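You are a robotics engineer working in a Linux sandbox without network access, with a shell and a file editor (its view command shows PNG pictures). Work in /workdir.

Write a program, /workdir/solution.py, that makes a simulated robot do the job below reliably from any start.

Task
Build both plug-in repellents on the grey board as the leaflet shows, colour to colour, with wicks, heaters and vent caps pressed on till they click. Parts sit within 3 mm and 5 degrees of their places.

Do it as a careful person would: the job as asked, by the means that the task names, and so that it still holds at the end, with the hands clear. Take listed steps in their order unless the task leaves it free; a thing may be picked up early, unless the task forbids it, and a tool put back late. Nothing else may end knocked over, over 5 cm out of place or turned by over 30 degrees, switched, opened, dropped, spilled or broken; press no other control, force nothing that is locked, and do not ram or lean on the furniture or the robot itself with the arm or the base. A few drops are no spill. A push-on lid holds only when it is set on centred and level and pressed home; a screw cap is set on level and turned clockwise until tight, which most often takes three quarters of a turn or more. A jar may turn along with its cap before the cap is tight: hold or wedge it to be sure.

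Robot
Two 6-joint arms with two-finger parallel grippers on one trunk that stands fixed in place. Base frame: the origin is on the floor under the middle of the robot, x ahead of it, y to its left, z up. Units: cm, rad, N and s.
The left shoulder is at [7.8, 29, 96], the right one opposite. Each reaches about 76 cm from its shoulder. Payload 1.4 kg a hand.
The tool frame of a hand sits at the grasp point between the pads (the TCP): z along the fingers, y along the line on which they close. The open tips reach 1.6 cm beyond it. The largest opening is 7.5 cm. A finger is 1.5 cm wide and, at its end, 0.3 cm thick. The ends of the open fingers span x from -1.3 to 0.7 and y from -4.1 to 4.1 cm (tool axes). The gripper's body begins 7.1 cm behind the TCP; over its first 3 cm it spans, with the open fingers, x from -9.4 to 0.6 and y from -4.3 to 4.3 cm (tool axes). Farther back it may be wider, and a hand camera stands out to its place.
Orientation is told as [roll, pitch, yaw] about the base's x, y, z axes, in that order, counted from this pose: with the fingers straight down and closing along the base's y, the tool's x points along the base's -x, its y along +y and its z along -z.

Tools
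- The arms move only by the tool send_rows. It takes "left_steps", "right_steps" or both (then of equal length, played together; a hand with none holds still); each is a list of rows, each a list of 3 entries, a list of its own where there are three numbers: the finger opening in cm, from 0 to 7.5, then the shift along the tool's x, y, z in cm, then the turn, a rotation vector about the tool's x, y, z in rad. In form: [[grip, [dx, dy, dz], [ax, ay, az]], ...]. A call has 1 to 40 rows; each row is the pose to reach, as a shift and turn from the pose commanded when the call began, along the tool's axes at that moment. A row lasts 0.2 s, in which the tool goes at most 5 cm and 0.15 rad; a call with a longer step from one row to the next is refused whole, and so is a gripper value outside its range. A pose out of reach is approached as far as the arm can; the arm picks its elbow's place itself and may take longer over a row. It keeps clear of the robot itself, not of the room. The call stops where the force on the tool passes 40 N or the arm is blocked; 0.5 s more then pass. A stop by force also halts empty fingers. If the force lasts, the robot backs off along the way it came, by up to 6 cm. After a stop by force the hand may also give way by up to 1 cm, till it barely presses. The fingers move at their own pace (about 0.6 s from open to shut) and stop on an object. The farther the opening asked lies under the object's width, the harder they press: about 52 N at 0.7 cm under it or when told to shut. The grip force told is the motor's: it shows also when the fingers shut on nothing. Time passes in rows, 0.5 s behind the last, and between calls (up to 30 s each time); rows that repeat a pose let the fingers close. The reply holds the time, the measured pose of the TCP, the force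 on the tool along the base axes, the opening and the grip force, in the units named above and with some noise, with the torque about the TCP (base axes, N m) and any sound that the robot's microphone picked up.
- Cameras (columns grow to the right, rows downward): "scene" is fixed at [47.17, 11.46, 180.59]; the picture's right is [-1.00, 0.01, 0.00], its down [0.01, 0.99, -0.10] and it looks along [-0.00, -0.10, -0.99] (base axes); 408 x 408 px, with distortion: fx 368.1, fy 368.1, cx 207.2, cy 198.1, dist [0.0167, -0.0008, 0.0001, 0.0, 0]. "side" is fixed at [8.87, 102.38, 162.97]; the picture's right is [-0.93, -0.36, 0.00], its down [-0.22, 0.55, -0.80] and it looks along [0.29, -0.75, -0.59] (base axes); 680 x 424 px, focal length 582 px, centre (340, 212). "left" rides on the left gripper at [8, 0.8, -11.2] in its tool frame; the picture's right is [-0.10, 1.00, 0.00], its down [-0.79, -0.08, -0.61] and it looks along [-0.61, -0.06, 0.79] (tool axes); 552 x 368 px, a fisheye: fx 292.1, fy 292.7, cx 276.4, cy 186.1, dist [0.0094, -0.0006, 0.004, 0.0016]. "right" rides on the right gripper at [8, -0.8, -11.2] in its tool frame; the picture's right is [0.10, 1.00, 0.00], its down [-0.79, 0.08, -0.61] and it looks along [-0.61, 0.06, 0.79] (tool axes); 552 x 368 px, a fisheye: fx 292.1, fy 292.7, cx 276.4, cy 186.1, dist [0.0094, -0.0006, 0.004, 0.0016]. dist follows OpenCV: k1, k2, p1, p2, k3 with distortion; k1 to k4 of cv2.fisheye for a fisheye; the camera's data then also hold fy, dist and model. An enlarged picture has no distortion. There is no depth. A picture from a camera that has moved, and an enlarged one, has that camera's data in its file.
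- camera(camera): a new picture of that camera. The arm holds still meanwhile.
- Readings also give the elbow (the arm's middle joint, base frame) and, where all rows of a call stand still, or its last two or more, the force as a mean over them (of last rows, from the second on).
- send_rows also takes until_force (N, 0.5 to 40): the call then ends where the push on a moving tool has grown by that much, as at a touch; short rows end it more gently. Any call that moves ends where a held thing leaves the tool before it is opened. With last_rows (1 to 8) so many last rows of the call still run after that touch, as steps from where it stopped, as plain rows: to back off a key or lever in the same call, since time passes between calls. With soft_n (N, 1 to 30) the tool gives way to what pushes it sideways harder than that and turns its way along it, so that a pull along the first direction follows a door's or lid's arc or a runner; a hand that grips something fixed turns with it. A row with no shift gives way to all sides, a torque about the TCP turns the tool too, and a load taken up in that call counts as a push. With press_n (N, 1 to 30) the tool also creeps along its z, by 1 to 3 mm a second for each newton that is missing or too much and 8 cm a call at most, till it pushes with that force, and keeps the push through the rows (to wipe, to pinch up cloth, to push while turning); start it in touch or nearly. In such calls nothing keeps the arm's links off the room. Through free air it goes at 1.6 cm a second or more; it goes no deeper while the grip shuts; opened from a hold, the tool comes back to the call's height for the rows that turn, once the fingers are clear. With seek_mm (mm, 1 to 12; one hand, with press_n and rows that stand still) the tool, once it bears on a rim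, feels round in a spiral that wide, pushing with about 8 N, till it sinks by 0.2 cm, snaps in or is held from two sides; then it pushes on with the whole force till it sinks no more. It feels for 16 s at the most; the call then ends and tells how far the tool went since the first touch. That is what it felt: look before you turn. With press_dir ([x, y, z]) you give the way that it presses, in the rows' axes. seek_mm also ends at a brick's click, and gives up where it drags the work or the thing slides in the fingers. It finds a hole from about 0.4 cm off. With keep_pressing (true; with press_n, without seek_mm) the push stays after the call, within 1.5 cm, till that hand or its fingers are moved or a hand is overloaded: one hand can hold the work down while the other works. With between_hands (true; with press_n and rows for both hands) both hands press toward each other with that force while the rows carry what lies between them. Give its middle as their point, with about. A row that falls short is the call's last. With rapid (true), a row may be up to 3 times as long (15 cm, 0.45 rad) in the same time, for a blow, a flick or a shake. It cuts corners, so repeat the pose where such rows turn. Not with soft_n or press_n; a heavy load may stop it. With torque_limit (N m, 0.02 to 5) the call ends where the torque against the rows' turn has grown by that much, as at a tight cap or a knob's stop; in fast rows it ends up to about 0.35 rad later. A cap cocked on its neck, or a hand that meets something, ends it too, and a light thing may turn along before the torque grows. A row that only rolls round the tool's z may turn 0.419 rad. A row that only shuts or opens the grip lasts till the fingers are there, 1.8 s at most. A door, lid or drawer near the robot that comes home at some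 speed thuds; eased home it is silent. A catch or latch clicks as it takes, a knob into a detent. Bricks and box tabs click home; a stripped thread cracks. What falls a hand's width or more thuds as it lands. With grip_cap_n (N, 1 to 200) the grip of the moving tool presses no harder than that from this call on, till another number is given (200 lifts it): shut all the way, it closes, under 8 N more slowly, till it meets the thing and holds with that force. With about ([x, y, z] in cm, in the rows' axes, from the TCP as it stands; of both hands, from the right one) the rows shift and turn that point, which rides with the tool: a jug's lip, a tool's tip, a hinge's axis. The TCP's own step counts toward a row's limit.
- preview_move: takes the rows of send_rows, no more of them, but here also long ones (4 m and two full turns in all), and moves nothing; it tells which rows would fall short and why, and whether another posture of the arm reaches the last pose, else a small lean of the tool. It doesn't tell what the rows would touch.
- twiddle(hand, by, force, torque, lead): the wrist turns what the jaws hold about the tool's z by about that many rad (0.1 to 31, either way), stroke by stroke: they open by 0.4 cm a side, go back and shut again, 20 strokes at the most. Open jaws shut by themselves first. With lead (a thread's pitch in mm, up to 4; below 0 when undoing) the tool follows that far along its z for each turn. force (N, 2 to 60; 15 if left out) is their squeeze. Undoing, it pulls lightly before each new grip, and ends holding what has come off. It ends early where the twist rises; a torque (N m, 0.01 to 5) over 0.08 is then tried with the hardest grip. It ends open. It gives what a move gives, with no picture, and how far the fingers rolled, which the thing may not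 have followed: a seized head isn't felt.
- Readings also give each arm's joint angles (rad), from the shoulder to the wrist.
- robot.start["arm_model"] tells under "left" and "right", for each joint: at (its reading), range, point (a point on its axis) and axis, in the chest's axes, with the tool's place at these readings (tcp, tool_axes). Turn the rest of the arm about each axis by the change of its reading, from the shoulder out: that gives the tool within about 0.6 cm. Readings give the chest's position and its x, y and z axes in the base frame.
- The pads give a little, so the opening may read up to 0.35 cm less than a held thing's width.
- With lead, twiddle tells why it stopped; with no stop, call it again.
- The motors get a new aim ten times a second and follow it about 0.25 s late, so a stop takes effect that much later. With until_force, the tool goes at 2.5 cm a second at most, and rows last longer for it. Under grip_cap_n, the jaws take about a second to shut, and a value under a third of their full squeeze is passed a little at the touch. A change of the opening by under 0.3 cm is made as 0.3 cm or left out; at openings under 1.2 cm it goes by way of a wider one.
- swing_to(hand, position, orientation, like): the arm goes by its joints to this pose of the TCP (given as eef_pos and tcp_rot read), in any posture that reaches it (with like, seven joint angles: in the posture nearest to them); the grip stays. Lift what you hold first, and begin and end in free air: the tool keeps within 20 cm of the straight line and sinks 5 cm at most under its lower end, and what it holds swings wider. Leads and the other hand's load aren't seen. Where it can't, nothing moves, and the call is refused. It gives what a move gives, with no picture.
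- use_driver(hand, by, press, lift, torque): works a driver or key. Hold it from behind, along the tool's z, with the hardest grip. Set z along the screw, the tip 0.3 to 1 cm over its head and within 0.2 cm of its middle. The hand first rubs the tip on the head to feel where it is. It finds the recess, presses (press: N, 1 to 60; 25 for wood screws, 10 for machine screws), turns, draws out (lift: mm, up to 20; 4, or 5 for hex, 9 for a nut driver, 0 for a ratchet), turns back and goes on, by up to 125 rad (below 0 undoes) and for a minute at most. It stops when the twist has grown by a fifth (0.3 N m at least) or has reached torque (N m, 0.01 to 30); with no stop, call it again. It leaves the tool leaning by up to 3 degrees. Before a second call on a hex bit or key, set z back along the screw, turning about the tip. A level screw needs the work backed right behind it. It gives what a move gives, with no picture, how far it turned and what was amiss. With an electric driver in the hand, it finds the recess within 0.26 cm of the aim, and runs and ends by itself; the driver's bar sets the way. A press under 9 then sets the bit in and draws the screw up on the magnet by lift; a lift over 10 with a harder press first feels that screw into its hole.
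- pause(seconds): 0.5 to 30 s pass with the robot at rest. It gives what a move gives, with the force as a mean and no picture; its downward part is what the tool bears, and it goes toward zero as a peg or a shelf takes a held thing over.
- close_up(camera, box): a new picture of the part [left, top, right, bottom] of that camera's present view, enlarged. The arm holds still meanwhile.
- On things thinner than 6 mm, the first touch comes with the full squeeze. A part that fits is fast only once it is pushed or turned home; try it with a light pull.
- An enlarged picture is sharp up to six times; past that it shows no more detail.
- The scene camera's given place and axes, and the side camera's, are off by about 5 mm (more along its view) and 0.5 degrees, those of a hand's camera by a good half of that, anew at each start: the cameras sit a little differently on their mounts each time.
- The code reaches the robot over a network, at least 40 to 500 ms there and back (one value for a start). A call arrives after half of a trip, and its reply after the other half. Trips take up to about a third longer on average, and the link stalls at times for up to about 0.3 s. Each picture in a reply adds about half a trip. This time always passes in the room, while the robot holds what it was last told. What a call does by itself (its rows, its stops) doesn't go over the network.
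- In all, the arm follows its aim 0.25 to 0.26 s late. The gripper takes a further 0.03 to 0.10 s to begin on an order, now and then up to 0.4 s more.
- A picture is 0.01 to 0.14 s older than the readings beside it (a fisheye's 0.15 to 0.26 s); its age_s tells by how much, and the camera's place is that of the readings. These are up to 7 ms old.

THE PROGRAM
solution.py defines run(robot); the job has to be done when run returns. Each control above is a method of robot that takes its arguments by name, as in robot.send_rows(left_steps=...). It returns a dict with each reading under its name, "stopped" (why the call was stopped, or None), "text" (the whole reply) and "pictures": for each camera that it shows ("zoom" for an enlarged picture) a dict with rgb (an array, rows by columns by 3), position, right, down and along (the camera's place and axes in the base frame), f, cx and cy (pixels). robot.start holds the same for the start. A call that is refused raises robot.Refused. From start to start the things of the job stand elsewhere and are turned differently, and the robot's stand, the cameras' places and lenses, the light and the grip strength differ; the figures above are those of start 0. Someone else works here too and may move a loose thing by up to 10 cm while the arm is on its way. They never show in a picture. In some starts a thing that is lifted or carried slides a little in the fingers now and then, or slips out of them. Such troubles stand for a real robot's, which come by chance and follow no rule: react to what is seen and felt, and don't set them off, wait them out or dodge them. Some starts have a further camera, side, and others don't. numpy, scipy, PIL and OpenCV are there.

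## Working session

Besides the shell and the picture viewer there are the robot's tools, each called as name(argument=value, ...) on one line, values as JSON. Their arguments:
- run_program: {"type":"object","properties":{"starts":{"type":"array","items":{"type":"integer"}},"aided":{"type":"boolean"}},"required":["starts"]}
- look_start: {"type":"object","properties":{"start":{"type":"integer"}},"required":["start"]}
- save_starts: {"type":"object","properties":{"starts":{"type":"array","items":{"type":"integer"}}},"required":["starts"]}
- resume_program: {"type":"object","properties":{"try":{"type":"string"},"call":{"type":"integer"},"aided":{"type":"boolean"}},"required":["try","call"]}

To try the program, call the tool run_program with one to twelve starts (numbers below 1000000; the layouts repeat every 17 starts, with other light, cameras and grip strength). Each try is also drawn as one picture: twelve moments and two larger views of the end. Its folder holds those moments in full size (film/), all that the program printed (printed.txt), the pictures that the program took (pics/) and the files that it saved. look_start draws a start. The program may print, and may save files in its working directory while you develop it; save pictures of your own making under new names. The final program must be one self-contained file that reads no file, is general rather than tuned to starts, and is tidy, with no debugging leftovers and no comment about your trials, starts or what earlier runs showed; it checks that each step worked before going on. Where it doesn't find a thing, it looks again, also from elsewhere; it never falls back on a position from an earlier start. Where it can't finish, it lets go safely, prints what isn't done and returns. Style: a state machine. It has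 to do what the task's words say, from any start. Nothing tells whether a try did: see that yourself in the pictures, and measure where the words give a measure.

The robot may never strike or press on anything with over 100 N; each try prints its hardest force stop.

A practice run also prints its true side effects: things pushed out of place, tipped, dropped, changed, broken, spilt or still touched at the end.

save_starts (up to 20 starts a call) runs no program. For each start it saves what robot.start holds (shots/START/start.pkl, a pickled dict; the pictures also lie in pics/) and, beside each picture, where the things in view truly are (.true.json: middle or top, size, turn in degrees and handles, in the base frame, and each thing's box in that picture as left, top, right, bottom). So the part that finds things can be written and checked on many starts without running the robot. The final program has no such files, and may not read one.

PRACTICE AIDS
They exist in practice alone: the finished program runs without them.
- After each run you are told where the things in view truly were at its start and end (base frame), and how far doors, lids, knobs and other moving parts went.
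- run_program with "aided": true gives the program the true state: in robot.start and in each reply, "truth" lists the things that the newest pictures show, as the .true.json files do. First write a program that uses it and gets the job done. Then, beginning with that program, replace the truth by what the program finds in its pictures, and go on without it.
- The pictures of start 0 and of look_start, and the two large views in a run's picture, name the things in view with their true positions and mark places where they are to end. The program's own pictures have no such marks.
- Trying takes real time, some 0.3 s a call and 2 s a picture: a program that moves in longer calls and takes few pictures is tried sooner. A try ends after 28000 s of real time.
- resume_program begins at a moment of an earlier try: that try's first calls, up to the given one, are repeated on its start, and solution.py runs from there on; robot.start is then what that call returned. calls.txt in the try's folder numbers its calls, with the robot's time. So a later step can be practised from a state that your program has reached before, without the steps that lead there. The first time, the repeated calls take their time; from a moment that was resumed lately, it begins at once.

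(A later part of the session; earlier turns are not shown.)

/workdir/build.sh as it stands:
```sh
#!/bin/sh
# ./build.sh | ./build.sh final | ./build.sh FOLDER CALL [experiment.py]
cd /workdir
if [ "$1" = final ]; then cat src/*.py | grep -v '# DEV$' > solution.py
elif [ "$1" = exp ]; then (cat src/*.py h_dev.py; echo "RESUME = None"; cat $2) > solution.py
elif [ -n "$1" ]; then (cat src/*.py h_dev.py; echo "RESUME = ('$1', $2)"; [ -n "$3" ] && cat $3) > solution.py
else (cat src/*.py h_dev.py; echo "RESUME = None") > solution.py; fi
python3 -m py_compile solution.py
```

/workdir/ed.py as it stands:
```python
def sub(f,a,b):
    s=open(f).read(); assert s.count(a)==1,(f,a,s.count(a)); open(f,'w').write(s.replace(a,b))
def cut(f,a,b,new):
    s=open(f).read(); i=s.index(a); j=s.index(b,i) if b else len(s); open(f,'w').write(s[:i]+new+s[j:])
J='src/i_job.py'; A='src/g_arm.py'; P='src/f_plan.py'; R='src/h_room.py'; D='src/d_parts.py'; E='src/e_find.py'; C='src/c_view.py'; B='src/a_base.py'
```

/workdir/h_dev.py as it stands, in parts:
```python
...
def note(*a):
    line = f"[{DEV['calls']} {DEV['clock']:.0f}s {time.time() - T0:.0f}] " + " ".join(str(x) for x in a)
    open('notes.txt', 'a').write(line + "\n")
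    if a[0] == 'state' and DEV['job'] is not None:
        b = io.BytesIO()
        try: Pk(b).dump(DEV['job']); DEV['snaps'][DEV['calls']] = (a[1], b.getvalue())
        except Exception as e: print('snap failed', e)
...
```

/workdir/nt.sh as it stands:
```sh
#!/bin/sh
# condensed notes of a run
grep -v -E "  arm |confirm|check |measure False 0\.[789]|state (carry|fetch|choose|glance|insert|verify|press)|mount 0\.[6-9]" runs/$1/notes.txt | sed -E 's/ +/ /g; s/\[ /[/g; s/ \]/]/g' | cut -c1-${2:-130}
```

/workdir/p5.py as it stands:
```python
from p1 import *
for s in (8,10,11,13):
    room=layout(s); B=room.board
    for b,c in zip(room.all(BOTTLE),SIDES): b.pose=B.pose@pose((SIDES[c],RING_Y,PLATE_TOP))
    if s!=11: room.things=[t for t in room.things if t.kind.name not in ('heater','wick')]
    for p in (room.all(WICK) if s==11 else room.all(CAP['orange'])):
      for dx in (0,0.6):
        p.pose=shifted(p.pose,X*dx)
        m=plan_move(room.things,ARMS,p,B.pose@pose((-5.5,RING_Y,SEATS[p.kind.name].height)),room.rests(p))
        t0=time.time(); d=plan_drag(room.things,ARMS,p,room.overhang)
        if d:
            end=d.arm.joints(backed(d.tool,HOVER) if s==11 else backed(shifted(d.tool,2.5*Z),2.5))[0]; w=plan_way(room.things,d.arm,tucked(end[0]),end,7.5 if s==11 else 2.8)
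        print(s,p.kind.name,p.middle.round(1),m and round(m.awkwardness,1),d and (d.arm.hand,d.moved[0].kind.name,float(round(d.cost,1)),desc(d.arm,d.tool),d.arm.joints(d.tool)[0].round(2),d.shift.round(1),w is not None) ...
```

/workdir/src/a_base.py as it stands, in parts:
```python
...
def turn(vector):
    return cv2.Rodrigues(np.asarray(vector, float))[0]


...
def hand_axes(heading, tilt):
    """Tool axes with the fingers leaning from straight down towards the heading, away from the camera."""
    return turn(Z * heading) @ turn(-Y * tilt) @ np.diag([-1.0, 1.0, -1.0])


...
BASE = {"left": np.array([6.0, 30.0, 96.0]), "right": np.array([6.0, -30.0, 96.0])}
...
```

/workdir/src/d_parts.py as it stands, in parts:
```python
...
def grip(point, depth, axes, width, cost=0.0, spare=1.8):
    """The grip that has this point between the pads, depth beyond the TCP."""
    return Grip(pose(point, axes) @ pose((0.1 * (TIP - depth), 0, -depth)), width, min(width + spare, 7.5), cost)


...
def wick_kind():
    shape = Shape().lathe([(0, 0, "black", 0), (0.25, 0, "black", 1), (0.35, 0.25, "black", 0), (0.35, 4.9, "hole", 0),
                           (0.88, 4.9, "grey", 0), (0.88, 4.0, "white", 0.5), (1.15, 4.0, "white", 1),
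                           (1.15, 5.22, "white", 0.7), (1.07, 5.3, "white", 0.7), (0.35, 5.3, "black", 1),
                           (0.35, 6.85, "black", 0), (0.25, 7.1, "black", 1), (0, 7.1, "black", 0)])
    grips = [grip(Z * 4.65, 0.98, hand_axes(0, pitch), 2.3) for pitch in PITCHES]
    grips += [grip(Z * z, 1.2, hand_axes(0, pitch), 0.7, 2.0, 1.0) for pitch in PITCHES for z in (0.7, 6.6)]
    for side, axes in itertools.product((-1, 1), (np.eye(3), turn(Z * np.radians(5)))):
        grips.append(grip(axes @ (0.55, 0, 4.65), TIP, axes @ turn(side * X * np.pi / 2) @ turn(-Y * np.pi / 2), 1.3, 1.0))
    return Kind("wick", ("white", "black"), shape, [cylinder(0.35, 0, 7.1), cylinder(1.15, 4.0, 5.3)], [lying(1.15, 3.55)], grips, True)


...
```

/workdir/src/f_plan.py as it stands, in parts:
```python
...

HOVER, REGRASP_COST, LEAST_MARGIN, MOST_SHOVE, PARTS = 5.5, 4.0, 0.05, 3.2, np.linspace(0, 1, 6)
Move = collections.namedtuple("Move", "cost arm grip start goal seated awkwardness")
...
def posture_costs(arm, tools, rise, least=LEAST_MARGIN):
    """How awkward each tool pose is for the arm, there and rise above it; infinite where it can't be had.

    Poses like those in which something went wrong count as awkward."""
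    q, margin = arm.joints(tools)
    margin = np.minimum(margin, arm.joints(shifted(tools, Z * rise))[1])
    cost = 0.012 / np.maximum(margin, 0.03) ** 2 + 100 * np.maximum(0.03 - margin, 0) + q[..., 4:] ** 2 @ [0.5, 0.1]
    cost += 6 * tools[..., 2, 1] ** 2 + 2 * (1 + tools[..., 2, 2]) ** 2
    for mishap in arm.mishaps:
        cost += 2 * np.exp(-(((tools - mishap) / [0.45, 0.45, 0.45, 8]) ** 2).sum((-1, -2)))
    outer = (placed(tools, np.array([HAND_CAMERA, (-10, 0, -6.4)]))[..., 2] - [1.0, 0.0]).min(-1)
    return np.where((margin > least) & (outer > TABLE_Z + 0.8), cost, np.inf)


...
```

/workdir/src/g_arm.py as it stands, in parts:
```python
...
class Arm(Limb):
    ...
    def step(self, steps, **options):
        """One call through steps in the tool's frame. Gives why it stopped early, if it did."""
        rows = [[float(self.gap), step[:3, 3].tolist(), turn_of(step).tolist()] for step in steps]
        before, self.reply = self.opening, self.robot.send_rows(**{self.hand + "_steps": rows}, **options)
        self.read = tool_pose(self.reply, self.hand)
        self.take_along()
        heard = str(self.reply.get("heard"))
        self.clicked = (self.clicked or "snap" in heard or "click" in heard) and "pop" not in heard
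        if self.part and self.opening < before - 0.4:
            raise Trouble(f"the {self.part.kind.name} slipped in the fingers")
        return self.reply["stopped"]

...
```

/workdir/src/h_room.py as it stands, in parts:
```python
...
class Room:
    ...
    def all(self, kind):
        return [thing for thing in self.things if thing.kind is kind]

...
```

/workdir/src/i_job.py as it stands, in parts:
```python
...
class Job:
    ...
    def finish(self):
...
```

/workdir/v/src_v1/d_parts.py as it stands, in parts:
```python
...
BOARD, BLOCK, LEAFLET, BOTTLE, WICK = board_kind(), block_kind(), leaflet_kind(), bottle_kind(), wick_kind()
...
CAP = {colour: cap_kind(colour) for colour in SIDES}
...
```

```bash
cd /workdir && python3 - <<'E'
from ed import *
sub(D,"""    for side, axes in itertools.product((-1, 1), (np.eye(3), turn(Z * np.radians(5)))):
""","""    grips += [grip(Z * 0.5, 1.2, hand_axes(bank, pitch), 0.7, 2.5, 1.0)
              for pitch in np.radians(np.arange(138, 149, 2)) for bank in np.radians((0, 2.5, 5, 7.5))]
    for side, axes in itertools.product((-1, 1), (np.eye(3), turn(Z * np.radians(5)))):
""")
sub(P,"HOVER, REGRASP_COST, LEAST_MARGIN, MOST_SHOVE, PARTS = 5.5, 4.0, 0.05, 3.2, np.linspace(0, 1, 6)","HOVER, REGRASP_COST, LEAST_MARGIN, MOST_SHOVE, PARTS = 5.5, 4.0, 0.0, 3.5, np.linspace(0, 1, 6)")
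sub(P,"100 * np.maximum(0.03 - margin, 0)","100 * np.maximum(0.03 - margin, 0)")
E
python3 p5.py; ONLY=3.5 python3 p1.py 11
```

```text
8 cap [75.5 43.5 74.8] None ('left', 'cap', 4.1, 'r70 h-68 t39 b43 m0.21', array([0.19, 1.34, 0.81, 0.04, 0.17, 0.82]), array([-7.9, -1.5,  0. ]), True) 3.6s
8 cap [76.1 43.5 74.8] None ('left', 'cap', 4.3, 'r70 h-63 t40 b45 m0.20', array([ 0.16,  1.36,  0.8 , -0.01,  0.06,  0.74]), array([-7.9, -1.5,  0. ]), True) 3.5s
10 cap [76.3 30.8 74.8] None ('left', 'cap', 5.8, 'r69 h39 t40 b-45 m0.07', array([ 0.13,  1.46,  0.58,  0.15,  0.36, -0.45]), array([-10.4,   3.6,   0. ]), True) 3.3s
10 cap [76.9 30.8 74.8] None ('left', 'cap', 5.6, 'r70 h-72 t38 b40 m0.13', array([0.03, 1.38, 0.68, 0.17, 0.26, 0.9 ]), array([-13.2,   4.6,   0. ]), True) 3.0s
11 wick [77.5 21.2 75.2] None ('left', 'block', 19.6, 'r57 h-45 t37 b0 m0.38', array([0.01, 1.1 , 1.01, 0.58, 0.49, 0.76]), array([-2.7, -2.2,  0. ]), True) 0.3s
11 wick [78.1 21.2 75.2] None ('left', 'block', 24.5, 'r57 h-45 t37 b0 m0.38', array([0.01, 1.1 , 1.01, 0.58, 0.49, 0.76]), array([-2.7, -2.2,  0. ]), True) 0.3s
11 wick [26.9  3.3 75.2] 10.9 ('left', 'block', 2.3, 'r37 h12 t7 b0 m0.96', array([-0.83,  0.63,  1.81,  0.57, -0.03, -0.2 ]), array([ 0.5, -3.5,  0. ]), True) 2.4s
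11 wick [27.5  3.3 75.2] 2.3 ('left', 'block', 2.3, 'r37 h12 t7 b0 m0.96', array([-0.83,  0.63,  1.81,  0.57, -0.03, -0.2 ]), array([ 0.5, -3.5,  0. ]), True) 2.5s
13 cap [80.5 33.4 74.8] None ('left', 'cap', 6.3, 'r73 h-87 t35 b56 m0.07', array([ 0.06,  1.52,  0.56, -0.02,  0.3 ,  1.03]), array([-13.4,   4.2,   0. ]), True) 2.7s
13 cap [81.1 33.4 74.8] None ('left', 'cap', 7.2, 'r74 h-90 t36 b61 m0.08', array([ 0.07,  1.54,  0.59, -0.14,  0.31,  1.01]), array([-13.4,   4.2,   0. ]), True) 2.7s
layout 11
  wick b: NONE r34 drag c2.3 block r37 h12 t7 b0 m0.96 q[-0.83  0.63  1.81  0.57 -0.03 -0.2 ] [ 0.5 -3.5  0. ] 16s [r c8.0 w0.7 r42 h-16 t4 b0 m0.77 > r48 h-87 t4 b0 m0.48 way 13] [l c1.4 w2.3 r37 h-4 t41 b0 m0.56 > r44 h100 t-49 b0 m0.55 way 24] press l r45 h4 t12 b0 m0.74
  wick o: NONE r72 drag c19.6 block r57 h-45 t37 b0 m0.38 q[0.01 1.1  1.01 0.58 0.49 0.76] [-2.7 -2.2  0. ] 0s [l c30.7 w0.7 r69 h-62 t49 b27 m0.08 > r51 h8 t51 b12 m0.99 way 21] [r c4.4 w0.7 r36 h-55 t-26 b11 m0.65 > r61 h-23 t64 b0 m0.94 way 21] press l r52 h-37 t18 b0 m0.27
  heater b: [r c4.8 w3.6 r41 h-69 t4 b0 m0.67 > r41 h52 t4 b-0 m0.67 way 21] [l c0.4 w3.6 r37 h-29 t4 b-0 m0.77 > r41 h45 t4 b0 m0.62 way 16] press l r41 h-22 t12 b-0 m0.75
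  heater o: [l c7.2 w5.0 r61 h-26 t45 b0 m0.52 > r39 h-55 t45 b0 m0.68 way 13] [r c1.0 w3.6 r34 h16 t34 b0 m0.65 > r57 h-13 t34 b-0 m0.48 way 9] press l r50 h-13 t12 b-0 m0.28
```

```bash
cd /workdir && cat > x6.py <<'E'
def experiment(job, state):
    state = job.survey
    def steps(state, until):
        while state and not until(state):
            note("state", state.__name__)
            try: state = state()
            except job.failures as t:
                note("TROUBLE", t); job.effort += 2; state = job.recover if job.effort < 10 else None
        return state
    steps(state, lambda s: s.__name__ == 'choose')
    far = lambda p: min(np.linalg.norm((p.middle - b)[:2]) for b in BASE.values())
    if max(far(w) for w in job.room.all(WICK)) > 69:
        parts = sorted(job.room.all(WICK), key=far)[:1]
    else: parts = job.room.all(CAP['orange'])
    for p in parts:
        job.part, job.move, job.place = p, None, (p.kind.name, 'orange')
        steps(job.make_room, lambda s: s.__name__ == 'choose')
        note('after', [(t.kind.name, t.middle) for t in job.room.all(p.kind) + job.room.all(BLOCK)])
    job.finish()
E
./build.sh exp x6.py
```

```text
(no output)
```

run_program(starts=[76,78,81,79,95,98])

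```text
start 76: the program ran to its end; ended at 57 s after 27 calls; force stops 0; side effects: none; picture: runs/024_start76/film.png
truly, at the start (base frame, cm): repellent board middle [47.7, 7.8, 77.2], turned 132.0 degrees; refill bottle middle [61.7, 20.9, 76.7], turned 22.0 degrees; refill bottle middle [46.9, -27.1, 76.7], turned 153.0 degrees; wick plug middle [58.6, 31.3, 75.1], turned 7.0 degrees; orange heater middle [74.5, 22.7, 79.7], turned -137.0 degrees; orange vent cap middle [75.6, 43.5, 74.8], turned 86.0 degrees; wick plug middle [64.6, 12.6, 75.1], turned -161.0 degrees; blue heater middle [43.6, -7.9, 79.7], turned -133.0 degrees; blue vent cap middle [29.4, 5.0, 74.8], turned 145.0 degrees; parts block middle [41.3, -5.7, 76.3], turned -133.0 degrees; pink gift box lid flap middle [10.0, -31.5, 74.1], turned to 0.0 degrees (shut 90.0, open 0.0); leaflet middle [70.1, -6.9, 87.3], turned -136.0 degrees; pink gift box lid middle [3.7, -37.7, 74.1], turned to 0.0 degrees (shut 90.0, open 0.0)
truly, at the end (base frame, cm): repellent board middle [47.7, 7.8, 77.2], turned 132.0 degrees; refill bottle middle [61.7, 20.9, 76.7], turned 22.0 degrees; refill bottle middle [46.9, -27.1, 76.7], turned 153.0 degrees; wick plug middle [58.6, 31.3, 75.1], turned 7.0 degrees; orange heater middle [74.5, 22.7, 79.7], turned -137.0 degrees; orange vent cap middle [67.2, 42.0, 74.8], turned 85.0 degrees; wick plug middle [64.6, 12.6, 75.1], turned -161.0 degrees; blue heater middle [43.6, -7.9, 79.7], turned -133.0 degrees; blue vent cap middle [29.4, 5.0, 74.8], turned 145.0 degrees; leaflet middle [11.4, -65.1, 87.3], turned -135.0 degrees; pink gift box right back ear middle [5.1, -52.3, 74.1], turned to 0.0 degrees (shut 90.0, open 0.0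); pink gift box right lid wing middle [11.2, -44.8, 74.1], turned to 0.0 degrees (shut 90.0, open 0.0); pink gift box right side middle [-1.8, -59.2, 74.1], turned to 0.0 degrees (shut 90.0, open 0.0); pink gift box back wall middle [-2.9, -44.3, 74.1], turned to -0.0 degrees (shut 90.0, open 0.0); pink gift box lid middle [3.7, -37.7, 74.1], turned to 0.0 degrees (shut 90.0, open 0.0); pink gift box middle [-9.8, -51.2, 74.1], turned -45.0 degrees
truly, parts that move: pink gift box lid flap turns from 90 (shut) to 0 (open) degrees: 0 at the start, 0 to 0 on the way, 0 at the end; pink gift box lid turns from 90 (shut) to 0 (open) degrees: 0 at the start, 0 to 0 on the way, 0 at the end; pink gift box right lid wing turns from 90 (shut) to 0 (open) degrees: 0 at the start, 0 to 0 on the way, 0 at the end; pink gift box right back ear turns from 90 (shut) to 0 (open) degrees: 0 at the start, 0 to 0 on the way, 0 at the end; pink gift box right side turns from 90 (shut) to 0 (open) degrees: 0 at the start, 0 to 0 on the way, 0 at the end; pink gift box back wall turns from 90 (shut) to 0 (open) degrees: -0 at the start, -0 to -0 on the way, -0 at the end
Not done: orange bottle, blue bottle, orange wick, blue wick, orange heater, blue heater, orange cap, blue cap

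start 78: the program ran to its end; ended at 54 s after 30 calls; force stops 0; side effects: none; picture: runs/024_start78/film.png
truly, at the start (base frame, cm): repellent board middle [51.3, 12.4, 77.2], turned -16.0 degrees; refill bottle middle [56.5, 28.1, 76.7], turned 113.0 degrees; refill bottle middle [42.9, -30.4, 76.7], turned -34.0 degrees; wick plug middle [63.2, 34.5, 75.1], turned -173.0 degrees; orange heater middle [71.2, 19.5, 79.7], turned -142.0 degrees; orange vent cap middle [76.3, 30.8, 74.8], turned 162.0 degrees; wick plug middle [33.8, -19.4, 75.1], turned 98.0 degrees; blue heater middle [39.6, -6.1, 79.7], turned -119.0 degrees; blue vent cap middle [22.1, -10.8, 74.8], turned 58.0 degrees; parts block middle [36.8, -4.5, 76.3], turned -119.0 degrees; pink gift box lid flap middle [10.0, -31.5, 74.1], turned to 0.0 degrees (shut 90.0, open 0.0); leaflet middle [68.2, -8.7, 87.3], turned -136.0 degrees; pink gift box right lid wing middle [11.2, -44.8, 74.1], turned to 0.0 degrees (shut 90.0, open 0.0)
truly, at the end (base frame, cm): repellent board middle [51.3, 12.4, 77.2], turned -16.0 degrees; refill bottle middle [56.5, 28.1, 76.7], turned 113.0 degrees; refill bottle middle [42.9, -30.4, 76.7], turned -34.0 degrees; wick plug middle [63.2, 34.5, 75.1], turned -173.0 degrees; orange heater middle [71.2, 19.5, 79.7], turned -142.0 degrees; orange vent cap middle [67.7, 38.2, 74.8], turned 163.0 degrees; wick plug middle [33.8, -19.4, 75.1], turned 98.0 degrees; blue heater middle [39.6, -6.1, 79.7], turned -119.0 degrees; blue vent cap middle [22.1, -10.8, 74.8], turned 58.0 degrees; leaflet middle [11.4, -65.1, 87.3], turned -135.0 degrees; pink gift box right back ear middle [5.1, -52.3, 74.1], turned to 0.0 degrees (shut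 90.0, open 0.0); pink gift box right lid wing middle [11.2, -44.8, 74.1], turned to 0.0 degrees (shut 90.0, open 0.0); pink gift box back wall middle [-2.8, -44.3, 74.1], turned to -0.0 degrees (shut 90.0, open 0.0); pink gift box right side middle [-1.8, -59.2, 74.1], turned to 0.0 degrees (shut 90.0, open 0.0); pink gift box lid middle [3.7, -37.7, 74.1], turned to 0.0 degrees (shut 90.0, open 0.0); pink gift box middle [-9.8, -51.2, 74.1], turned -45.0 degrees
truly, parts that move: pink gift box lid flap turns from 90 (shut) to 0 (open) degrees: 0 at the start, 0 to 0 on the way, 0 at the end; pink gift box right lid wing turns from 90 (shut) to 0 (open) degrees: 0 at the start, 0 to 0 on the way, 0 at the end; pink gift box right back ear turns from 90 (shut) to 0 (open) degrees: 0 at the start, 0 to 0 on the way, 0 at the end; pink gift box back wall turns from 90 (shut) to 0 (open) degrees: -0 at the start, -0 to -0 on the way, -0 at the end; pink gift box right side turns from 90 (shut) to 0 (open) degrees: 0 at the start, 0 to 0 on the way, 0 at the end; pink gift box lid turns from 90 (shut) to 0 (open) degrees: 0 at the start, 0 to 0 on the way, 0 at the end
Not done: orange bottle, blue bottle, orange wick, blue wick, orange heater, blue heater, orange cap, blue cap

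start 81: the program ran to its end; ended at 58 s after 25 calls; force stops 0; side effects: none; picture: runs/024_start81/film.png
truly, at the start (base frame, cm): repellent board middle [53.9, 5.1, 77.2], turned -137.0 degrees; refill bottle middle [47.0, 20.3, 76.7], turned -162.0 degrees; refill bottle middle [44.4, -26.5, 76.7], turned -156.0 degrees; wick plug middle [42.3, 8.4, 75.1], turned 21.0 degrees; orange heater middle [69.8, 20.2, 79.7], turned -144.0 degrees; orange vent cap middle [80.5, 33.4, 74.8], turned 148.0 degrees; wick plug middle [32.5, -14.0, 75.1], turned 19.0 degrees; blue heater middle [44.0, -7.2, 79.7], turned -135.0 degrees; blue vent cap middle [29.8, -3.7, 74.8], turned 153.0 degrees; parts block middle [41.7, -4.9, 76.3], turned -135.0 degrees; pink gift box lid flap middle [10.0, -31.5, 74.1], turned to 0.0 degrees (shut 90.0, open 0.0); pink gift box lid middle [3.7, -37.7, 74.1], turned to 0.0 degrees (shut 90.0, open 0.0); pink gift box right lid wing middle [11.2, -44.8, 74.1], turned to 0.0 degrees (shut 90.0, open 0.0)
truly, at the end (base frame, cm): repellent board middle [53.9, 5.1, 77.2], turned -137.0 degrees; refill bottle middle [47.0, 20.3, 76.7], turned -162.0 degrees; refill bottle middle [44.4, -26.5, 76.7], turned -156.0 degrees; wick plug middle [42.3, 8.4, 75.1], turned 21.0 degrees; orange heater middle [69.8, 20.2, 79.7], turned -144.0 degrees; orange vent cap middle [66.6, 37.7, 74.8], turned 138.0 degrees; wick plug middle [32.5, -14.0, 75.1], turned 19.0 degrees; blue heater middle [44.0, -7.2, 79.7], turned -135.0 degrees; blue vent cap middle [29.8, -3.7, 74.8], turned 153.0 degrees; leaflet middle [11.4, -65.1, 87.3], turned -135.0 degrees; pink gift box right back ear middle [5.1, -52.3, 74.1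], turned to 0.0 degrees (shut 90.0, open 0.0); pink gift box right lid wing middle [11.2, -44.8, 74.1], turned to 0.0 degrees (shut 90.0, open 0.0); pink gift box right side middle [-1.8, -59.2, 74.1], turned to 0.0 degrees (shut 90.0, open 0.0); pink gift box back wall middle [-2.9, -44.3, 74.1], turned to -0.0 degrees (shut 90.0, open 0.0); pink gift box lid middle [3.7, -37.7, 74.1], turned to 0.0 degrees (shut 90.0, open 0.0); pink gift box middle [-9.8, -51.2, 74.1], turned -45.0 degrees
truly, parts that move: pink gift box lid flap turns from 90 (shut) to 0 (open) degrees: 0 at the start, 0 to 0 on the way, 0 at the end; pink gift box lid turns from 90 (shut) to 0 (open) degrees: 0 at the start, 0 to 0 on the way, 0 at the end; pink gift box right lid wing turns from 90 (shut) to 0 (open) degrees: 0 at the start, 0 to 0 on the way, 0 at the end; pink gift box right back ear turns from 90 (shut) to 0 (open) degrees: 0 at the start, 0 to 0 on the way, 0 at the end; pink gift box right side turns from 90 (shut) to 0 (open) degrees: 0 at the start, 0 to 0 on the way, 0 at the end; pink gift box back wall turns from 90 (shut) to 0 (open) degrees: -0 at the start, -0 to -0 on the way, -0 at the end
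Not done: orange bottle, blue bottle, orange wick, blue wick, orange heater, blue heater, orange cap, blue cap

start 79: the program ran to its end; ended at 60 s after 30 calls; force stops 0; side effects: none; picture: runs/024_start79/film.png
truly, at the start (base frame, cm): repellent board middle [49.8, 13.5, 77.2], turned 117.0 degrees; refill bottle middle [71.1, 29.4, 76.7], turned -127.0 degrees; refill bottle middle [47.0, -23.2, 76.7], turned -6.0 degrees; wick plug middle [77.5, 21.1, 75.1], turned 134.0 degrees; orange heater middle [69.7, 17.3, 79.7], turned -141.0 degrees; orange vent cap middle [72.3, 39.1, 74.8], turned -130.0 degrees; wick plug middle [26.9, 3.2, 75.1], turned 131.0 degrees; blue heater middle [38.5, -3.1, 79.7], turned -126.0 degrees; blue vent cap middle [30.2, -11.2, 74.8], turned 94.0 degrees; parts block middle [35.9, -1.3, 76.3], turned -126.0 degrees; pink gift box lid flap middle [10.0, -31.5, 74.1], turned to 0.0 degrees (shut 90.0, open 0.0); pink gift box lid middle [3.7, -37.7, 74.1], turned to 0.0 degrees (shut 90.0, open 0.0)
truly, at the end (base frame, cm): repellent board middle [49.8, 13.5, 77.2], turned 117.0 degrees; refill bottle middle [71.1, 29.4, 76.7], turned -127.0 degrees; refill bottle middle [47.0, -23.2, 76.7], turned -6.0 degrees; wick plug middle [77.5, 21.1, 75.1], turned 134.0 degrees; orange heater middle [69.7, 17.3, 79.7], turned -141.0 degrees; orange vent cap middle [72.3, 39.1, 74.8], turned -130.0 degrees; wick plug middle [26.9, 3.2, 75.1], turned 131.0 degrees; blue heater middle [40.9, -5.0, 79.7], turned -126.0 degrees; blue vent cap middle [30.2, -11.2, 74.8], turned 94.0 degrees; leaflet middle [11.4, -65.1, 87.3], turned -135.0 degrees; pink gift box right back ear middle [5.1, -52.3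, 74.1], turned to 0.0 degrees (shut 90.0, open 0.0); pink gift box right lid wing middle [11.2, -44.8, 74.1], turned to 0.0 degrees (shut 90.0, open 0.0); pink gift box back wall middle [-2.9, -44.3, 74.1], turned to -0.0 degrees (shut 90.0, open 0.0); pink gift box right side middle [-1.8, -59.2, 74.1], turned to 0.0 degrees (shut 90.0, open 0.0); pink gift box lid middle [3.7, -37.7, 74.1], turned to 0.0 degrees (shut 90.0, open 0.0); pink gift box middle [-9.8, -51.2, 74.1], turned -45.0 degrees
truly, parts that move: pink gift box lid flap turns from 90 (shut) to 0 (open) degrees: 0 at the start, 0 to 0 on the way, 0 at the end; pink gift box lid turns from 90 (shut) to 0 (open) degrees: 0 at the start, 0 to 0 on the way, 0 at the end; pink gift box right lid wing turns from 90 (shut) to 0 (open) degrees: 0 at the start, 0 to 0 on the way, 0 at the end; pink gift box right back ear turns from 90 (shut) to 0 (open) degrees: 0 at the start, 0 to 0 on the way, 0 at the end; pink gift box back wall turns from 90 (shut) to 0 (open) degrees: -0 at the start, -0 to -0 on the way, -0 at the end; pink gift box right side turns from 90 (shut) to 0 (open) degrees: 0 at the start, 0 to 0 on the way, 0 at the end
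Not done: orange bottle, blue bottle, orange wick, blue wick, orange heater, blue heater, orange cap, blue cap

start 95: the program ran to its end; ended at 55 s after 27 calls; force stops 0; side effects: none; picture: runs/024_start95/film.png
truly, at the start (base frame, cm): repellent board middle [51.3, 12.4, 77.2], turned -16.0 degrees; refill bottle middle [56.5, 28.0, 76.7], turned 113.0 degrees; refill bottle middle [42.9, -30.4, 76.7], turned -34.0 degrees; wick plug middle [63.2, 34.5, 75.1], turned -173.0 degrees; orange heater middle [71.2, 19.5, 79.7], turned -142.0 degrees; orange vent cap middle [76.3, 30.8, 74.8], turned 162.0 degrees; wick plug middle [33.8, -19.5, 75.1], turned 98.0 degrees; blue heater middle [39.6, -6.1, 79.7], turned -119.0 degrees; blue vent cap middle [22.1, -10.8, 74.8], turned 58.0 degrees; parts block middle [36.8, -4.5, 76.3], turned -119.0 degrees; pink gift box lid flap middle [10.0, -31.5, 74.1], turned to 0.0 degrees (shut 90.0, open 0.0); leaflet middle [68.2, -8.7, 87.3], turned -136.0 degrees; pink gift box right lid wing middle [11.2, -44.8, 74.1], turned to 0.0 degrees (shut 90.0, open 0.0); pink gift box lid middle [3.7, -37.7, 74.1], turned to 0.0 degrees (shut 90.0, open 0.0)
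truly, at the end (base frame, cm): repellent board middle [51.3, 12.4, 77.2], turned -16.0 degrees; refill bottle middle [56.5, 28.0, 76.7], turned 113.0 degrees; refill bottle middle [42.9, -30.4, 76.7], turned -34.0 degrees; wick plug middle [63.2, 34.5, 75.1], turned -173.0 degrees; orange heater middle [71.2, 19.5, 79.7], turned -142.0 degrees; orange vent cap middle [67.7, 38.3, 74.8], turned 164.0 degrees; wick plug middle [33.8, -19.5, 75.1], turned 98.0 degrees; blue heater middle [39.6, -6.1, 79.7], turned -119.0 degrees; blue vent cap middle [22.1, -10.8, 74.8], turned 58.0 degrees; leaflet middle [11.4, -65.1, 87.3], turned -135.0 degrees; pink gift box right back ear middle [5.1, -52.3, 74.1], turned to 0.0 degrees (shut 90.0, open 0.0); pink gift box right lid wing middle [11.2, -44.8, 74.1], turned to 0.0 degrees (shut 90.0, open 0.0); pink gift box back wall middle [-2.9, -44.3, 74.1], turned to -0.0 degrees (shut 90.0, open 0.0); pink gift box right side middle [-1.8, -59.2, 74.1], turned to 0.0 degrees (shut 90.0, open 0.0); pink gift box lid middle [3.7, -37.7, 74.1], turned to 0.0 degrees (shut 90.0, open 0.0); pink gift box middle [-9.8, -51.2, 74.1], turned -45.0 degrees
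truly, parts that move: pink gift box lid flap turns from 90 (shut) to 0 (open) degrees: 0 at the start, 0 to 0 on the way, 0 at the end; pink gift box right lid wing turns from 90 (shut) to 0 (open) degrees: 0 at the start, 0 to 0 on the way, 0 at the end; pink gift box lid turns from 90 (shut) to 0 (open) degrees: 0 at the start, 0 to 0 on the way, 0 at the end; pink gift box front wall turns from 90 (shut) to 0 (open) degrees: -0 at the start, -0 to -0 on the way, -0 at the end; pink gift box left side turns from 90 (shut) to 0 (open) degrees: 0 at the start, 0 to 0 on the way, 0 at the end; pink gift box right back ear turns from 90 (shut) to 0 (open) degrees: 0 at the start, 0 to 0 on the way, 0 at the end; pink gift box back wall turns from 90 (shut) to 0 (open) degrees: -0 at the start, -0 to -0 on the way, -0 at the end; pink gift box right side turns from 90 (shut) to 0 (open) degrees: 0 at the start, 0 to 0 on the way, 0 at the end
Not done: orange bottle, blue bottle, orange wick, blue wick, orange heater, blue heater, orange cap, blue cap

start 98: the program ran to its end; ended at 65 s after 27 calls; force stops 0; side effects: none; picture: runs/024_start98/film.png
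truly, at the start (base frame, cm): repellent board middle [53.8, 5.1, 77.2], turned -136.0 degrees; refill bottle middle [47.0, 20.3, 76.7], turned -162.0 degrees; refill bottle middle [44.5, -26.5, 76.7], turned -156.0 degrees; wick plug middle [42.3, 8.5, 75.1], turned 21.0 degrees; orange heater middle [69.8, 20.2, 79.7], turned -144.0 degrees; orange vent cap middle [80.5, 33.4, 74.8], turned 148.0 degrees; wick plug middle [32.5, -14.0, 75.1], turned 19.0 degrees; blue heater middle [44.0, -7.2, 79.7], turned -135.0 degrees; blue vent cap middle [29.8, -3.7, 74.8], turned 153.0 degrees; parts block middle [41.7, -4.9, 76.3], turned -135.0 degrees; pink gift box lid flap middle [10.0, -31.5, 74.1], turned to 0.0 degrees (shut 90.0, open 0.0); pink gift box right lid wing middle [11.2, -44.8, 74.1], turned to 0.0 degrees (shut 90.0, open 0.0); leaflet middle [69.8, -6.2, 87.3], turned -133.0 degrees
truly, at the end (base frame, cm): repellent board middle [53.8, 5.1, 77.2], turned -136.0 degrees; refill bottle middle [47.0, 20.3, 76.7], turned -162.0 degrees; refill bottle middle [44.5, -26.5, 76.7], turned -156.0 degrees; wick plug middle [42.3, 8.5, 75.1], turned 21.0 degrees; orange heater middle [69.8, 20.2, 79.7], turned -144.0 degrees; orange vent cap middle [66.7, 38.0, 74.8], turned 146.0 degrees; wick plug middle [32.5, -14.0, 75.1], turned 19.0 degrees; blue heater middle [44.0, -7.2, 79.7], turned -135.0 degrees; blue vent cap middle [29.8, -3.7, 74.8], turned 153.0 degrees; leaflet middle [11.4, -65.1, 87.3], turned -135.0 degrees; pink gift box right back ear middle [5.1, -52.3, 74.1], turned to 0.0 degrees (shut 90.0, open 0.0); pink gift box right side middle [-1.8, -59.2, 74.1], turned to 0.0 degrees (shut 90.0, open 0.0); pink gift box right lid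 wing middle [11.2, -44.8, 74.1], turned to 0.0 degrees (shut 90.0, open 0.0); pink gift box back wall middle [-2.8, -44.3, 74.1], turned to -0.0 degrees (shut 90.0, open 0.0); pink gift box lid middle [3.7, -37.7, 74.1], turned to 0.0 degrees (shut 90.0, open 0.0); pink gift box middle [-9.8, -51.2, 74.1], turned -45.0 degrees
truly, parts that move: pink gift box lid flap turns from 90 (shut) to 0 (open) degrees: 0 at the start, 0 to 0 on the way, 0 at the end; pink gift box right lid wing turns from 90 (shut) to 0 (open) degrees: 0 at the start, 0 to 0 on the way, 0 at the end; pink gift box right front ear turns from 90 (shut) to 0 (open) degrees: -0 at the start, -0 to -0 on the way, -0 at the end; pink gift box front wall turns from 90 (shut) to 0 (open) degrees: -0 at the start, -0 to -0 on the way, -0 at the end; pink gift box wall top turns from 90 (shut) to 0 (open) degrees: -0 at the start, -0 to -0 on the way, -0 at the end; pink gift box right back ear turns from 90 (shut) to 0 (open) degrees: 0 at the start, 0 to 0 on the way, 0 at the end; pink gift box right side turns from 90 (shut) to 0 (open) degrees: 0 at the start, 0 to 0 on the way, 0 at the end; pink gift box back wall turns from 90 (shut) to 0 (open) degrees: -0 at the start, -0 to -0 on the way, -0 at the end
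Not done: orange bottle, blue bottle, orange wick, blue wick, orange heater, blue heater, orange cap, blue cap
```

```bash
cd /workdir; for s in 76 78 79 81 95 98; do echo == $s; ./nt.sh 024_start$s 170; done
```

```text
== 76
[0 0s 0] state survey
[14 9s 69] state make_room
[14 9s 74] drag left 4.0 [74.89 43.55 74.85] [-7.85 -1.54 0.]
[17 34s 101] sight cap [0.92] [0.93 -0.02 -0.81] [0.61 2.07 0.01]
[19 36s 107] sight cap [0.9] [0. -0.01 -0.01] [0.03 0.05 0.]
[22 41s 122] on top [0.18 0.21 -0.52] [-2.3 -0.36 1.68]
[23 49s 156] dragged [-7.54 -1.29 -0.8] [2. 1.8 5.2] None
[24 50s 161] state survey
[27 56s 180] after [('cap', array([66.57, 42.06, 74.85])), ('block', array([71.79, 25.15, 76.35])), ('block', array([40.98, -5.74, 76.35]))]
== 78
[0 0s 0] state survey
[14 9s 69] state make_room
[14 9s 72] drag left 6.1 [75.38 30.84 74.85] [-8.51 6.97 0.]
[17 31s 98] sight cap [0.91] [1.11 -0.18 0.09] [-2.29 -0.26 0.01]
[19 32s 102] sight cap [0.89] [0.02 0.07 0.05] [-0.03 -0.02 0.]
[24 38s 119] on top [0.39 0.07 -0.38] [-0.75 -0.13 1.1]
[25 46s 151] dragged [-7.81 7.76 -0.83] [2.6 -1.1 5.1] None
[26 47s 156] state survey
[30 53s 173] after [('cap', array([66.92, 38.16, 74.85])), ('block', array([68.49, 22.07, 76.35])), ('block', array([36.32, -4.42, 76.35]))]
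== 79
[0 0s 0] state survey
[14 10s 78] state make_room
[14 10s 81] drag left 2.2 [37.35 -0.48 76.35] [2.86 -2.02 0.]
[16 36s 105] mount 1.0 [-0.15 0.01 0.26]
[17 36s 109] sight block [0.85] [-1.08 -1.03 0.05] [0.38 -1.59 -1.56]
[19 39s 116] sight block [0.95] [-0.13 -0.14 -0.02] [0.02 0.07 -0.35]
[21 42s 124] down None [0.01 -0.02 -0.01] [-0.9 -0.4 0.5]
[23 47s 151] shoved [2.21 -1.49 -0.01] [-2.7 1.7 0.8] 6.0 None
[24 48s 162] shoved [2.63 -1.81 0.] [-3.1 1.5 0.5] 6.0 None
[26 51s 173] state survey
[30 58s 195] after [('wick', array([78.61, 22.01, 75.15])), ('wick', array([28.42, 4.02, 75.15])), ('block', array([68.87, 20.59, 76.35])), ('block', array([39.77, -2.32,
== 81
[0 0s 0] state survey
[14 9s 76] state make_room
[14 9s 79] drag left 5.9 [79.83 33.98 74.85] [-13.39 4.07 0.]
[17 35s 107] sight cap [0.87] [0.75 -0.49 0.51] [-1.78 -1.4 0.]
[20 42s 123] on top [0.45 0.05 -0.45] [-1.31 -0.11 1.32]
[21 50s 159] dragged [-13.45 4.53 -0.75] [2.5 -0.9 4.4] None
[22 51s 164] state survey
[25 57s 182] after [('cap', array([66. , 38.21, 74.85])), ('block', array([67.35, 23.35, 76.35])), ('block', array([41.26, -4.46, 76.35]))]
== 95
[0 0s 0] state survey
[14 9s 73] state make_room
[14 9s 76] drag left 6.0 [75.56 31.14 74.85] [-8.54 6.93 0.]
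[17 33s 102] sight cap [0.91] [0.89 -0.48 0.07] [-2.22 -0.38 0.01]
[19 35s 107] sight cap [0.86] [-0.03 0.15 -0.] [-0.02 0.08 0.]
[22 40s 119] on top [0.45 0.02 -0.31] [-1.35 -0.01 1.26]
[23 47s 154] dragged [-7.72 7.71 -0.77] [1.4 -1.2 4.9] None
[24 49s 159] state survey
[27 54s 175] after [('cap', array([66.93, 38.54, 74.85])), ('block', array([68.6 , 22.33, 76.35])), ('block', array([36.28, -4.45, 76.35]))]
== 98
[0 0s 0] state survey
[14 10s 82] state make_room
[14 10s 85] drag left 6.3 [80.52 32.83 74.85] [-13.33 4.29 0.]
[17 38s 116] sight cap [0.91] [0. 0.61 0.38] [-1.64 -0.89 0.02]
[19 41s 122] sight cap [0.84] [-0.04 0.21 0.05] [-0. -0.05 0.]
[22 47s 139] on top [0.34 -0.05 -0.46] [-3.01 -0.32 1.6]
[23 55s 176] dragged [-13.22 4.71 -0.69] [1.3 0.1 4.5] None
[24 57s 182] state survey
[27 63s 202] after [('cap', array([66.82, 37.44, 74.85])), ('block', array([67.92, 22.3 , 76.35])), ('block', array([41.57, -5.4 , 76.35]))]
```

```bash
cd /workdir && for r in 020_start20 020_start22 021_start26 019_start17; do tail -1 runs/$r/notes.txt; done; cat runs/*/log.txt | grep -o "'stopped': '[^']*'" | sed -E 's/[0-9.]+/N/g' | sort | uniq -c | sort -rn | cut -c1-260 | head -20; cat runs/*/notes.txt | grep TROUBLE | sed -E 's/^\[[^]]*\]//' | sort | uniq -c | sort -rn; cat runs/*/notes.txt | grep HEARD | sed -E 's/^\[[^]]*\]//; s/[0-9.]+/N/g' | sort | uniq -c | sort -rn | head; python3 p6.py bottle 12; python3 p6.py cap 12; cat p6.py
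```

```text
[284 483s 2706] state finish
[221 358s 2220] state finish
[247 418s 2626] state finish
[267 420s 1579] state finish
     12 'stopped': 'stopped in row N (right hand): the arm was blocked; the commanded pose is now the measured one'
     11 'stopped': 'stopped in row N (right hand): the arm was blocked (forearm on something outside); the commanded pose is now the measured one'
      4 'stopped': 'stopped in row N (right hand): the force on the tool passed its limit at N N (the readings are from after the stop); the commanded pose is now the measured one'
      2 'stopped': 'stopped in row N (left hand): it sank and bears again, or is held from two sides; the commanded pose is now the measured one'
      1 'stopped': 'stopped in row N (right hand): the held thing left the tool; the commanded pose is now the measured one'
      7  TROUBLE the right arm was stopped on its way: stopped in row 14 (right hand): the arm was blocked (forearm on something outside); the commanded pose is now the measured one
      6  TROUBLE the right arm was stopped on its way: stopped in row 22 (right hand): the arm was blocked; the commanded pose is now the measured one
      6  TROUBLE the fingers don't get down to the wick
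      5  TROUBLE the wick is out of reach
      4  TROUBLE the right arm was stopped on its way: stopped in row 13 (right hand): the arm was blocked (forearm on something outside); the commanded pose is now the measured one
      3  TROUBLE the fingers missed the wick
      2  TROUBLE the right arm was stopped on its way: stopped in row 13 (right hand): the force on the tool passed its limit at 40 N (the readings are from after the stop); the commanded pose is now the measured one
      2  TROUBLE the board is not where it was
      1  TROUBLE the wick slipped in the fingers
      1  TROUBLE the wick is not where it was
      1  TROUBLE the right arm was stopped on its way: stopped in row 22 (right hand): the force on the tool passed its limit at 40 N (the readings are from after the stop); the commanded pose is now the measured one
      1  TROUBLE the right arm was stopped on its way: stopped in row 21 (right hand): the force on the tool passed its limit at 40 N (the readings are from after the stop); the commanded pose is now the measured one
      1  TROUBLE the left arm has no clear way
      1  TROUBLE the heater is not where it was
      1  TROUBLE the cap is not where it was
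      1  TROUBLE the bottle is not where it was
      1  TROUBLE the bottle does not sit on its place
     37    HEARD snap
      1    HEARD thud
0 [45.  4.] r47 axis 124 up 0 [(0.1, 'board'), (2.2, 'cap')]
0 [59. -8.] r57 axis -8 up 0 [(2.4, 'board'), (3.2, 'leaflet')]
0 [47. -4.] r49 axis -92 up 0 [(0.2, 'board'), (6.3, 'block')]
0 [46.  2.] r48 axis -8 up 0 [(0.1, 'board'), (2.0, 'cap')]
3 [48. 18.] r44 axis 46 up 0 [(0.4, 'block'), (0.7, 'board')]
7 [ 64. -13.] r60 axis -57 up 0 [(0.1, 'board'), (1.0, 'block')]
7 [65. 10.] r62 axis 38 up 0 [(0.4, 'board'), (1.9, 'leaflet')]
7 [ 52. -13.] r49 axis -50 up 0 [(0.6, 'board'), (3.3, 'block')]
10 [69. 11.] r66 axis -97 up 0 [(0.8, 'block'), (1.9, 'leaflet')]
13 [47. 10.] r45 axis -97 up 0 [(0.3, 'wick'), (0.6, 'board')]
13 [69. 11.] r66 axis -101 up 0 [(0.5, 'block'), (0.9, 'leaflet')]
13 [45. 11.] r43 axis -39 up 0 [(0.3, 'wick'), (1.9, 'board')]
13 [52. -9.] r50 axis 34 up 0 [(0.2, 'leaflet'), (0.3, 'block')]
14 [47. 10.] r45 axis 112 up 0 [(0.3, 'board'), (2.4, 'wick')]
14 [46. 11.] r44 axis -25 up 0 [(0.2, 'board'), (3.0, 'bottle')]
15 [37.  8.] r38 axis 123 up 0 [(0.4, 'board'), (2.7, 'bottle')]
15 [36. -6.] r38 axis -103 up 0 [(0.1, 'cap'), (0.7, 'board')]
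16 [59. 27.] r53 axis -161 up 0 [(1.6, 'block'), (2.1, 'board')]
16 [66.  9.] r63 axis 41 up 0 [(2.7, 'leaflet'), (4.0, 'board')]
204 tight 4 none 19
1 [47. 39.] r42 axis 120 up 0 [(0.1, 'block'), (5.1, 'heater')]
4 [ 44. -12.] r42 axis -50 up 0 [(0.4, 'block'), (2.4, 'heater')]
5 [53. -6.] r53 axis 6 up 0 [(0.1, 'board'), (2.2, 'block')]
5 [39. 29.] r33 axis 165 up 0 [(0.7, 'block'), (4.0, 'heater')]
5 [54. -6.] r54 axis 153 up 0 [(0.8, 'board'), (2.0, 'block')]
7 [66.  2.] r67 axis 25 up 1 [(0.2, 'leaflet'), (1.0, 'board')]
7 [63. 24.] r58 axis 6 up 1 [(0.1, 'block'), (2.5, 'heater')]
7 [65. 12.] r62 axis 17 up 1 [(1.9, 'board'), (2.0, 'block')]
7 [ 60. -13.] r57 axis -17 up 1 [(0.8, 'board'), (1.8, 'block')]
9 [56.  4.] r56 axis -131 up -1 [(0.3, 'board'), (1.9, 'leaflet')]
10 [48. 22.] r43 axis 42 up 0 [(0.3, 'board'), (6.3, 'bottle')]
10 [65. 11.] r61 axis 18 up 1 [(0.1, 'board'), (5.1, 'block')]
10 [68. 14.] r64 axis 36 up -1 [(0.7, 'block'), (2.8, 'board')]
11 [46.  1.] r49 axis 33 up 0 [(1.2, 'board'), (2.6, 'block')]
11 [74. 23.] r68 axis 5 up 0 [(0.7, 'wick'), (1.6, 'block')]
13 [66. 14.] r62 axis 55 up 0 [(2.6, 'block'), (3.1, 'board')]
13 [74. 24.] r69 axis 99 up 0 [(0.5, 'block'), (2.3, 'heater')]
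13 [71. 28.] r65 axis -171 up 0 [(0.6, 'block'), (2.4, 'heater')]
14 [59. 21.] r54 axis -84 up 0 [(0.8, 'block'), (1.2, 'board')]
15 [44. -9.] r43 axis -29 up 1 [(0.3, 'block'), (0.5, 'board')]
16 [69. 36.] r63 axis 11 up 0 [(0.4, 'leaflet'), (3.1, 'block')]
16 [70. 37.] r64 axis -29 up 0 [(0.4, 'leaflet'), (3.2, 'block')]
204 tight 5 none 22
from p1 import *
rng=np.random.default_rng(0); name=sys.argv[1]; N=int(sys.argv[2]); tot=0; bad=[]; tight=0
for s in range(17):
    room=layout(s); B=room.board
    for b,c in zip(room.all(BOTTLE),SIDES): b.pose=B.pose@pose((SIDES[c],RING_Y,PLATE_TOP))
    for k in range(N):
        part=(room.all(WICK) if name=='wick' else [t for t in room.things if t.kind.name==name])[k%2]; p0=part.pose; others=room.without(part)
        while 1:
            a=rng.uniform(); c=a*apply(p0,part.kind.middle)[:2]+(1-a)*B.middle[:2]+rng.normal(0,6,2); rest=part.kind.rests[rng.integers(len(part.kind.rests))]
            T=spin(Z*rng.uniform(0,7))@rest; T=shifted(T,np.r_[c-apply(T,part.kind.middle)[:2],74]); pts=apply(T,part.kind.cloud)
            if min(t.distance(pts).min() for t in others)>0.05 and room.overhang(np.r_[c,0])<4 and min(np.linalg.norm(c-b[:2]) for b in BASE.values())<70: break
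        part.pose=T; cost=rate_grips(room.things,ARMS,part.kind,T,part.kind.grips,HOVER)[0].min(); tot+=1; tight+=8<cost<99
        if not np.isfinite(cost):
            b=min(BASE.values(),key=lambda b:np.linalg.norm(c-b[:2])); d=c-b[:2]; near=sorted((round(t.distance(pts).min(),1),t.kind.name) for t in others)[:2]
            bad.append(s); print(s,c.round(0),'r%.0f'%np.linalg.norm(d),'axis %.0f'%np.degrees(math.remainder(math.atan2(T[1,2],T[0,2])-math.atan2(d[1],d[0]),2*np.pi)),'up %.0f'%T[2,2],[(float(a),b) for a,b in near],flush=True)
        part.pose=p0
print(tot,'tight',tight,'none',len(bad))
```

```bash
cd /workdir && grep -l "held thing left" runs/*/log.txt; grep -B3 -A3 "held thing left" runs/*/log.txt | cut -c1-330; python3 - <<'E'
from ed import *
sub(A,"""        if self.part and self.opening < before - 0.4:
""","""        if self.part and (self.opening < before - 0.4 or "left the tool" in str(self.reply["stopped"])):
""")
E
./build.sh
```

```text
runs/021_start27/log.txt
runs/021_start27/log.txt-[69 131.1] r n5 g0.0 [ 2.33  0.18 -4.98] [-0. -0.  0.] {} -> [ 33.83 -21.33  81.15] q[-0.08  0.39  0.    2.25  0.55  1.13  1.37] F[ 0.4  0.3 -1.5] gap 2.22 30.5 {}
runs/021_start27/log.txt-[70 136.2] r n22 g0.0 [27.25 24.24  7.09] [-0.6  -1.14 -1.75] {} -> [54.94  8.7  87.07] q[ 0.78  0.85  0.    1.45 -0.24  2.07  0.24] F[-0.2  0.   0.5] gap 2.22 30.1 {}
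runs/021_start27/log.txt-[72 138.6] r n3 g0.0 [-3.18 -0.06 -1.45] [-0.  0.  0.] {} -> [55.04  8.76 90.39] q[ 0.78  0.8   0.    1.4  -0.14  2.07  0.24] F[-0.4 -0.1 -0.5] gap 2.22 30.6 {}
runs/021_start27/log.txt:[73 143.7] r n19 g0.0 [ 21.46 -22.45 -24.82] [0.22 1.52 0.63] {} -> [ 31.98 -20.11  89.49] q[0.17 0.47 0.   1.7  1.26 1.37 0.5 ] F[-0.9 -0.1  0.3] gap 0.0 6.5 {'stopped': 'stopped in row 17 (right hand): the held thing left the tool; the commanded pose is now the measured one', 'heard': 'thud', 'stopped 
runs/021_start27/log.txt-[74 144.8] r n3 g0.0 [ 1.19  0.01 -3.29] [0. 0. 0.] {} -> [ 31.93 -20.16  92.9 ] q[0.17 0.43 0.   1.62 1.38 1.37 0.5 ] F[-0.6 -0.2 -0.1] gap 0.0 6.2 {}
runs/021_start27/log.txt-[75 150.0] r n23 g0.0 [ 18.42 -38.33 -13.02] [ 0.13 -0.77  1.24] {} -> [  5.93 -52.1  110.21] q[-1.57 -0.38  0.    1.66  1.35  1.57 -0.  ] F[ 0.4  0.9 -0.4] gap 0.0 6.2 {}
runs/021_start27/log.txt-[79 161.8] r n27 g4.1 [46.67 12.75  6.78] [-0.    1.02 -0.81] {} -> [ 18.85 -14.65  81.5 ] q[0.29 0.3  0.   2.47 0.63 1.08 1.  ] F[-0.8  0.3  0.1] gap 4.08 0.1 {}
```

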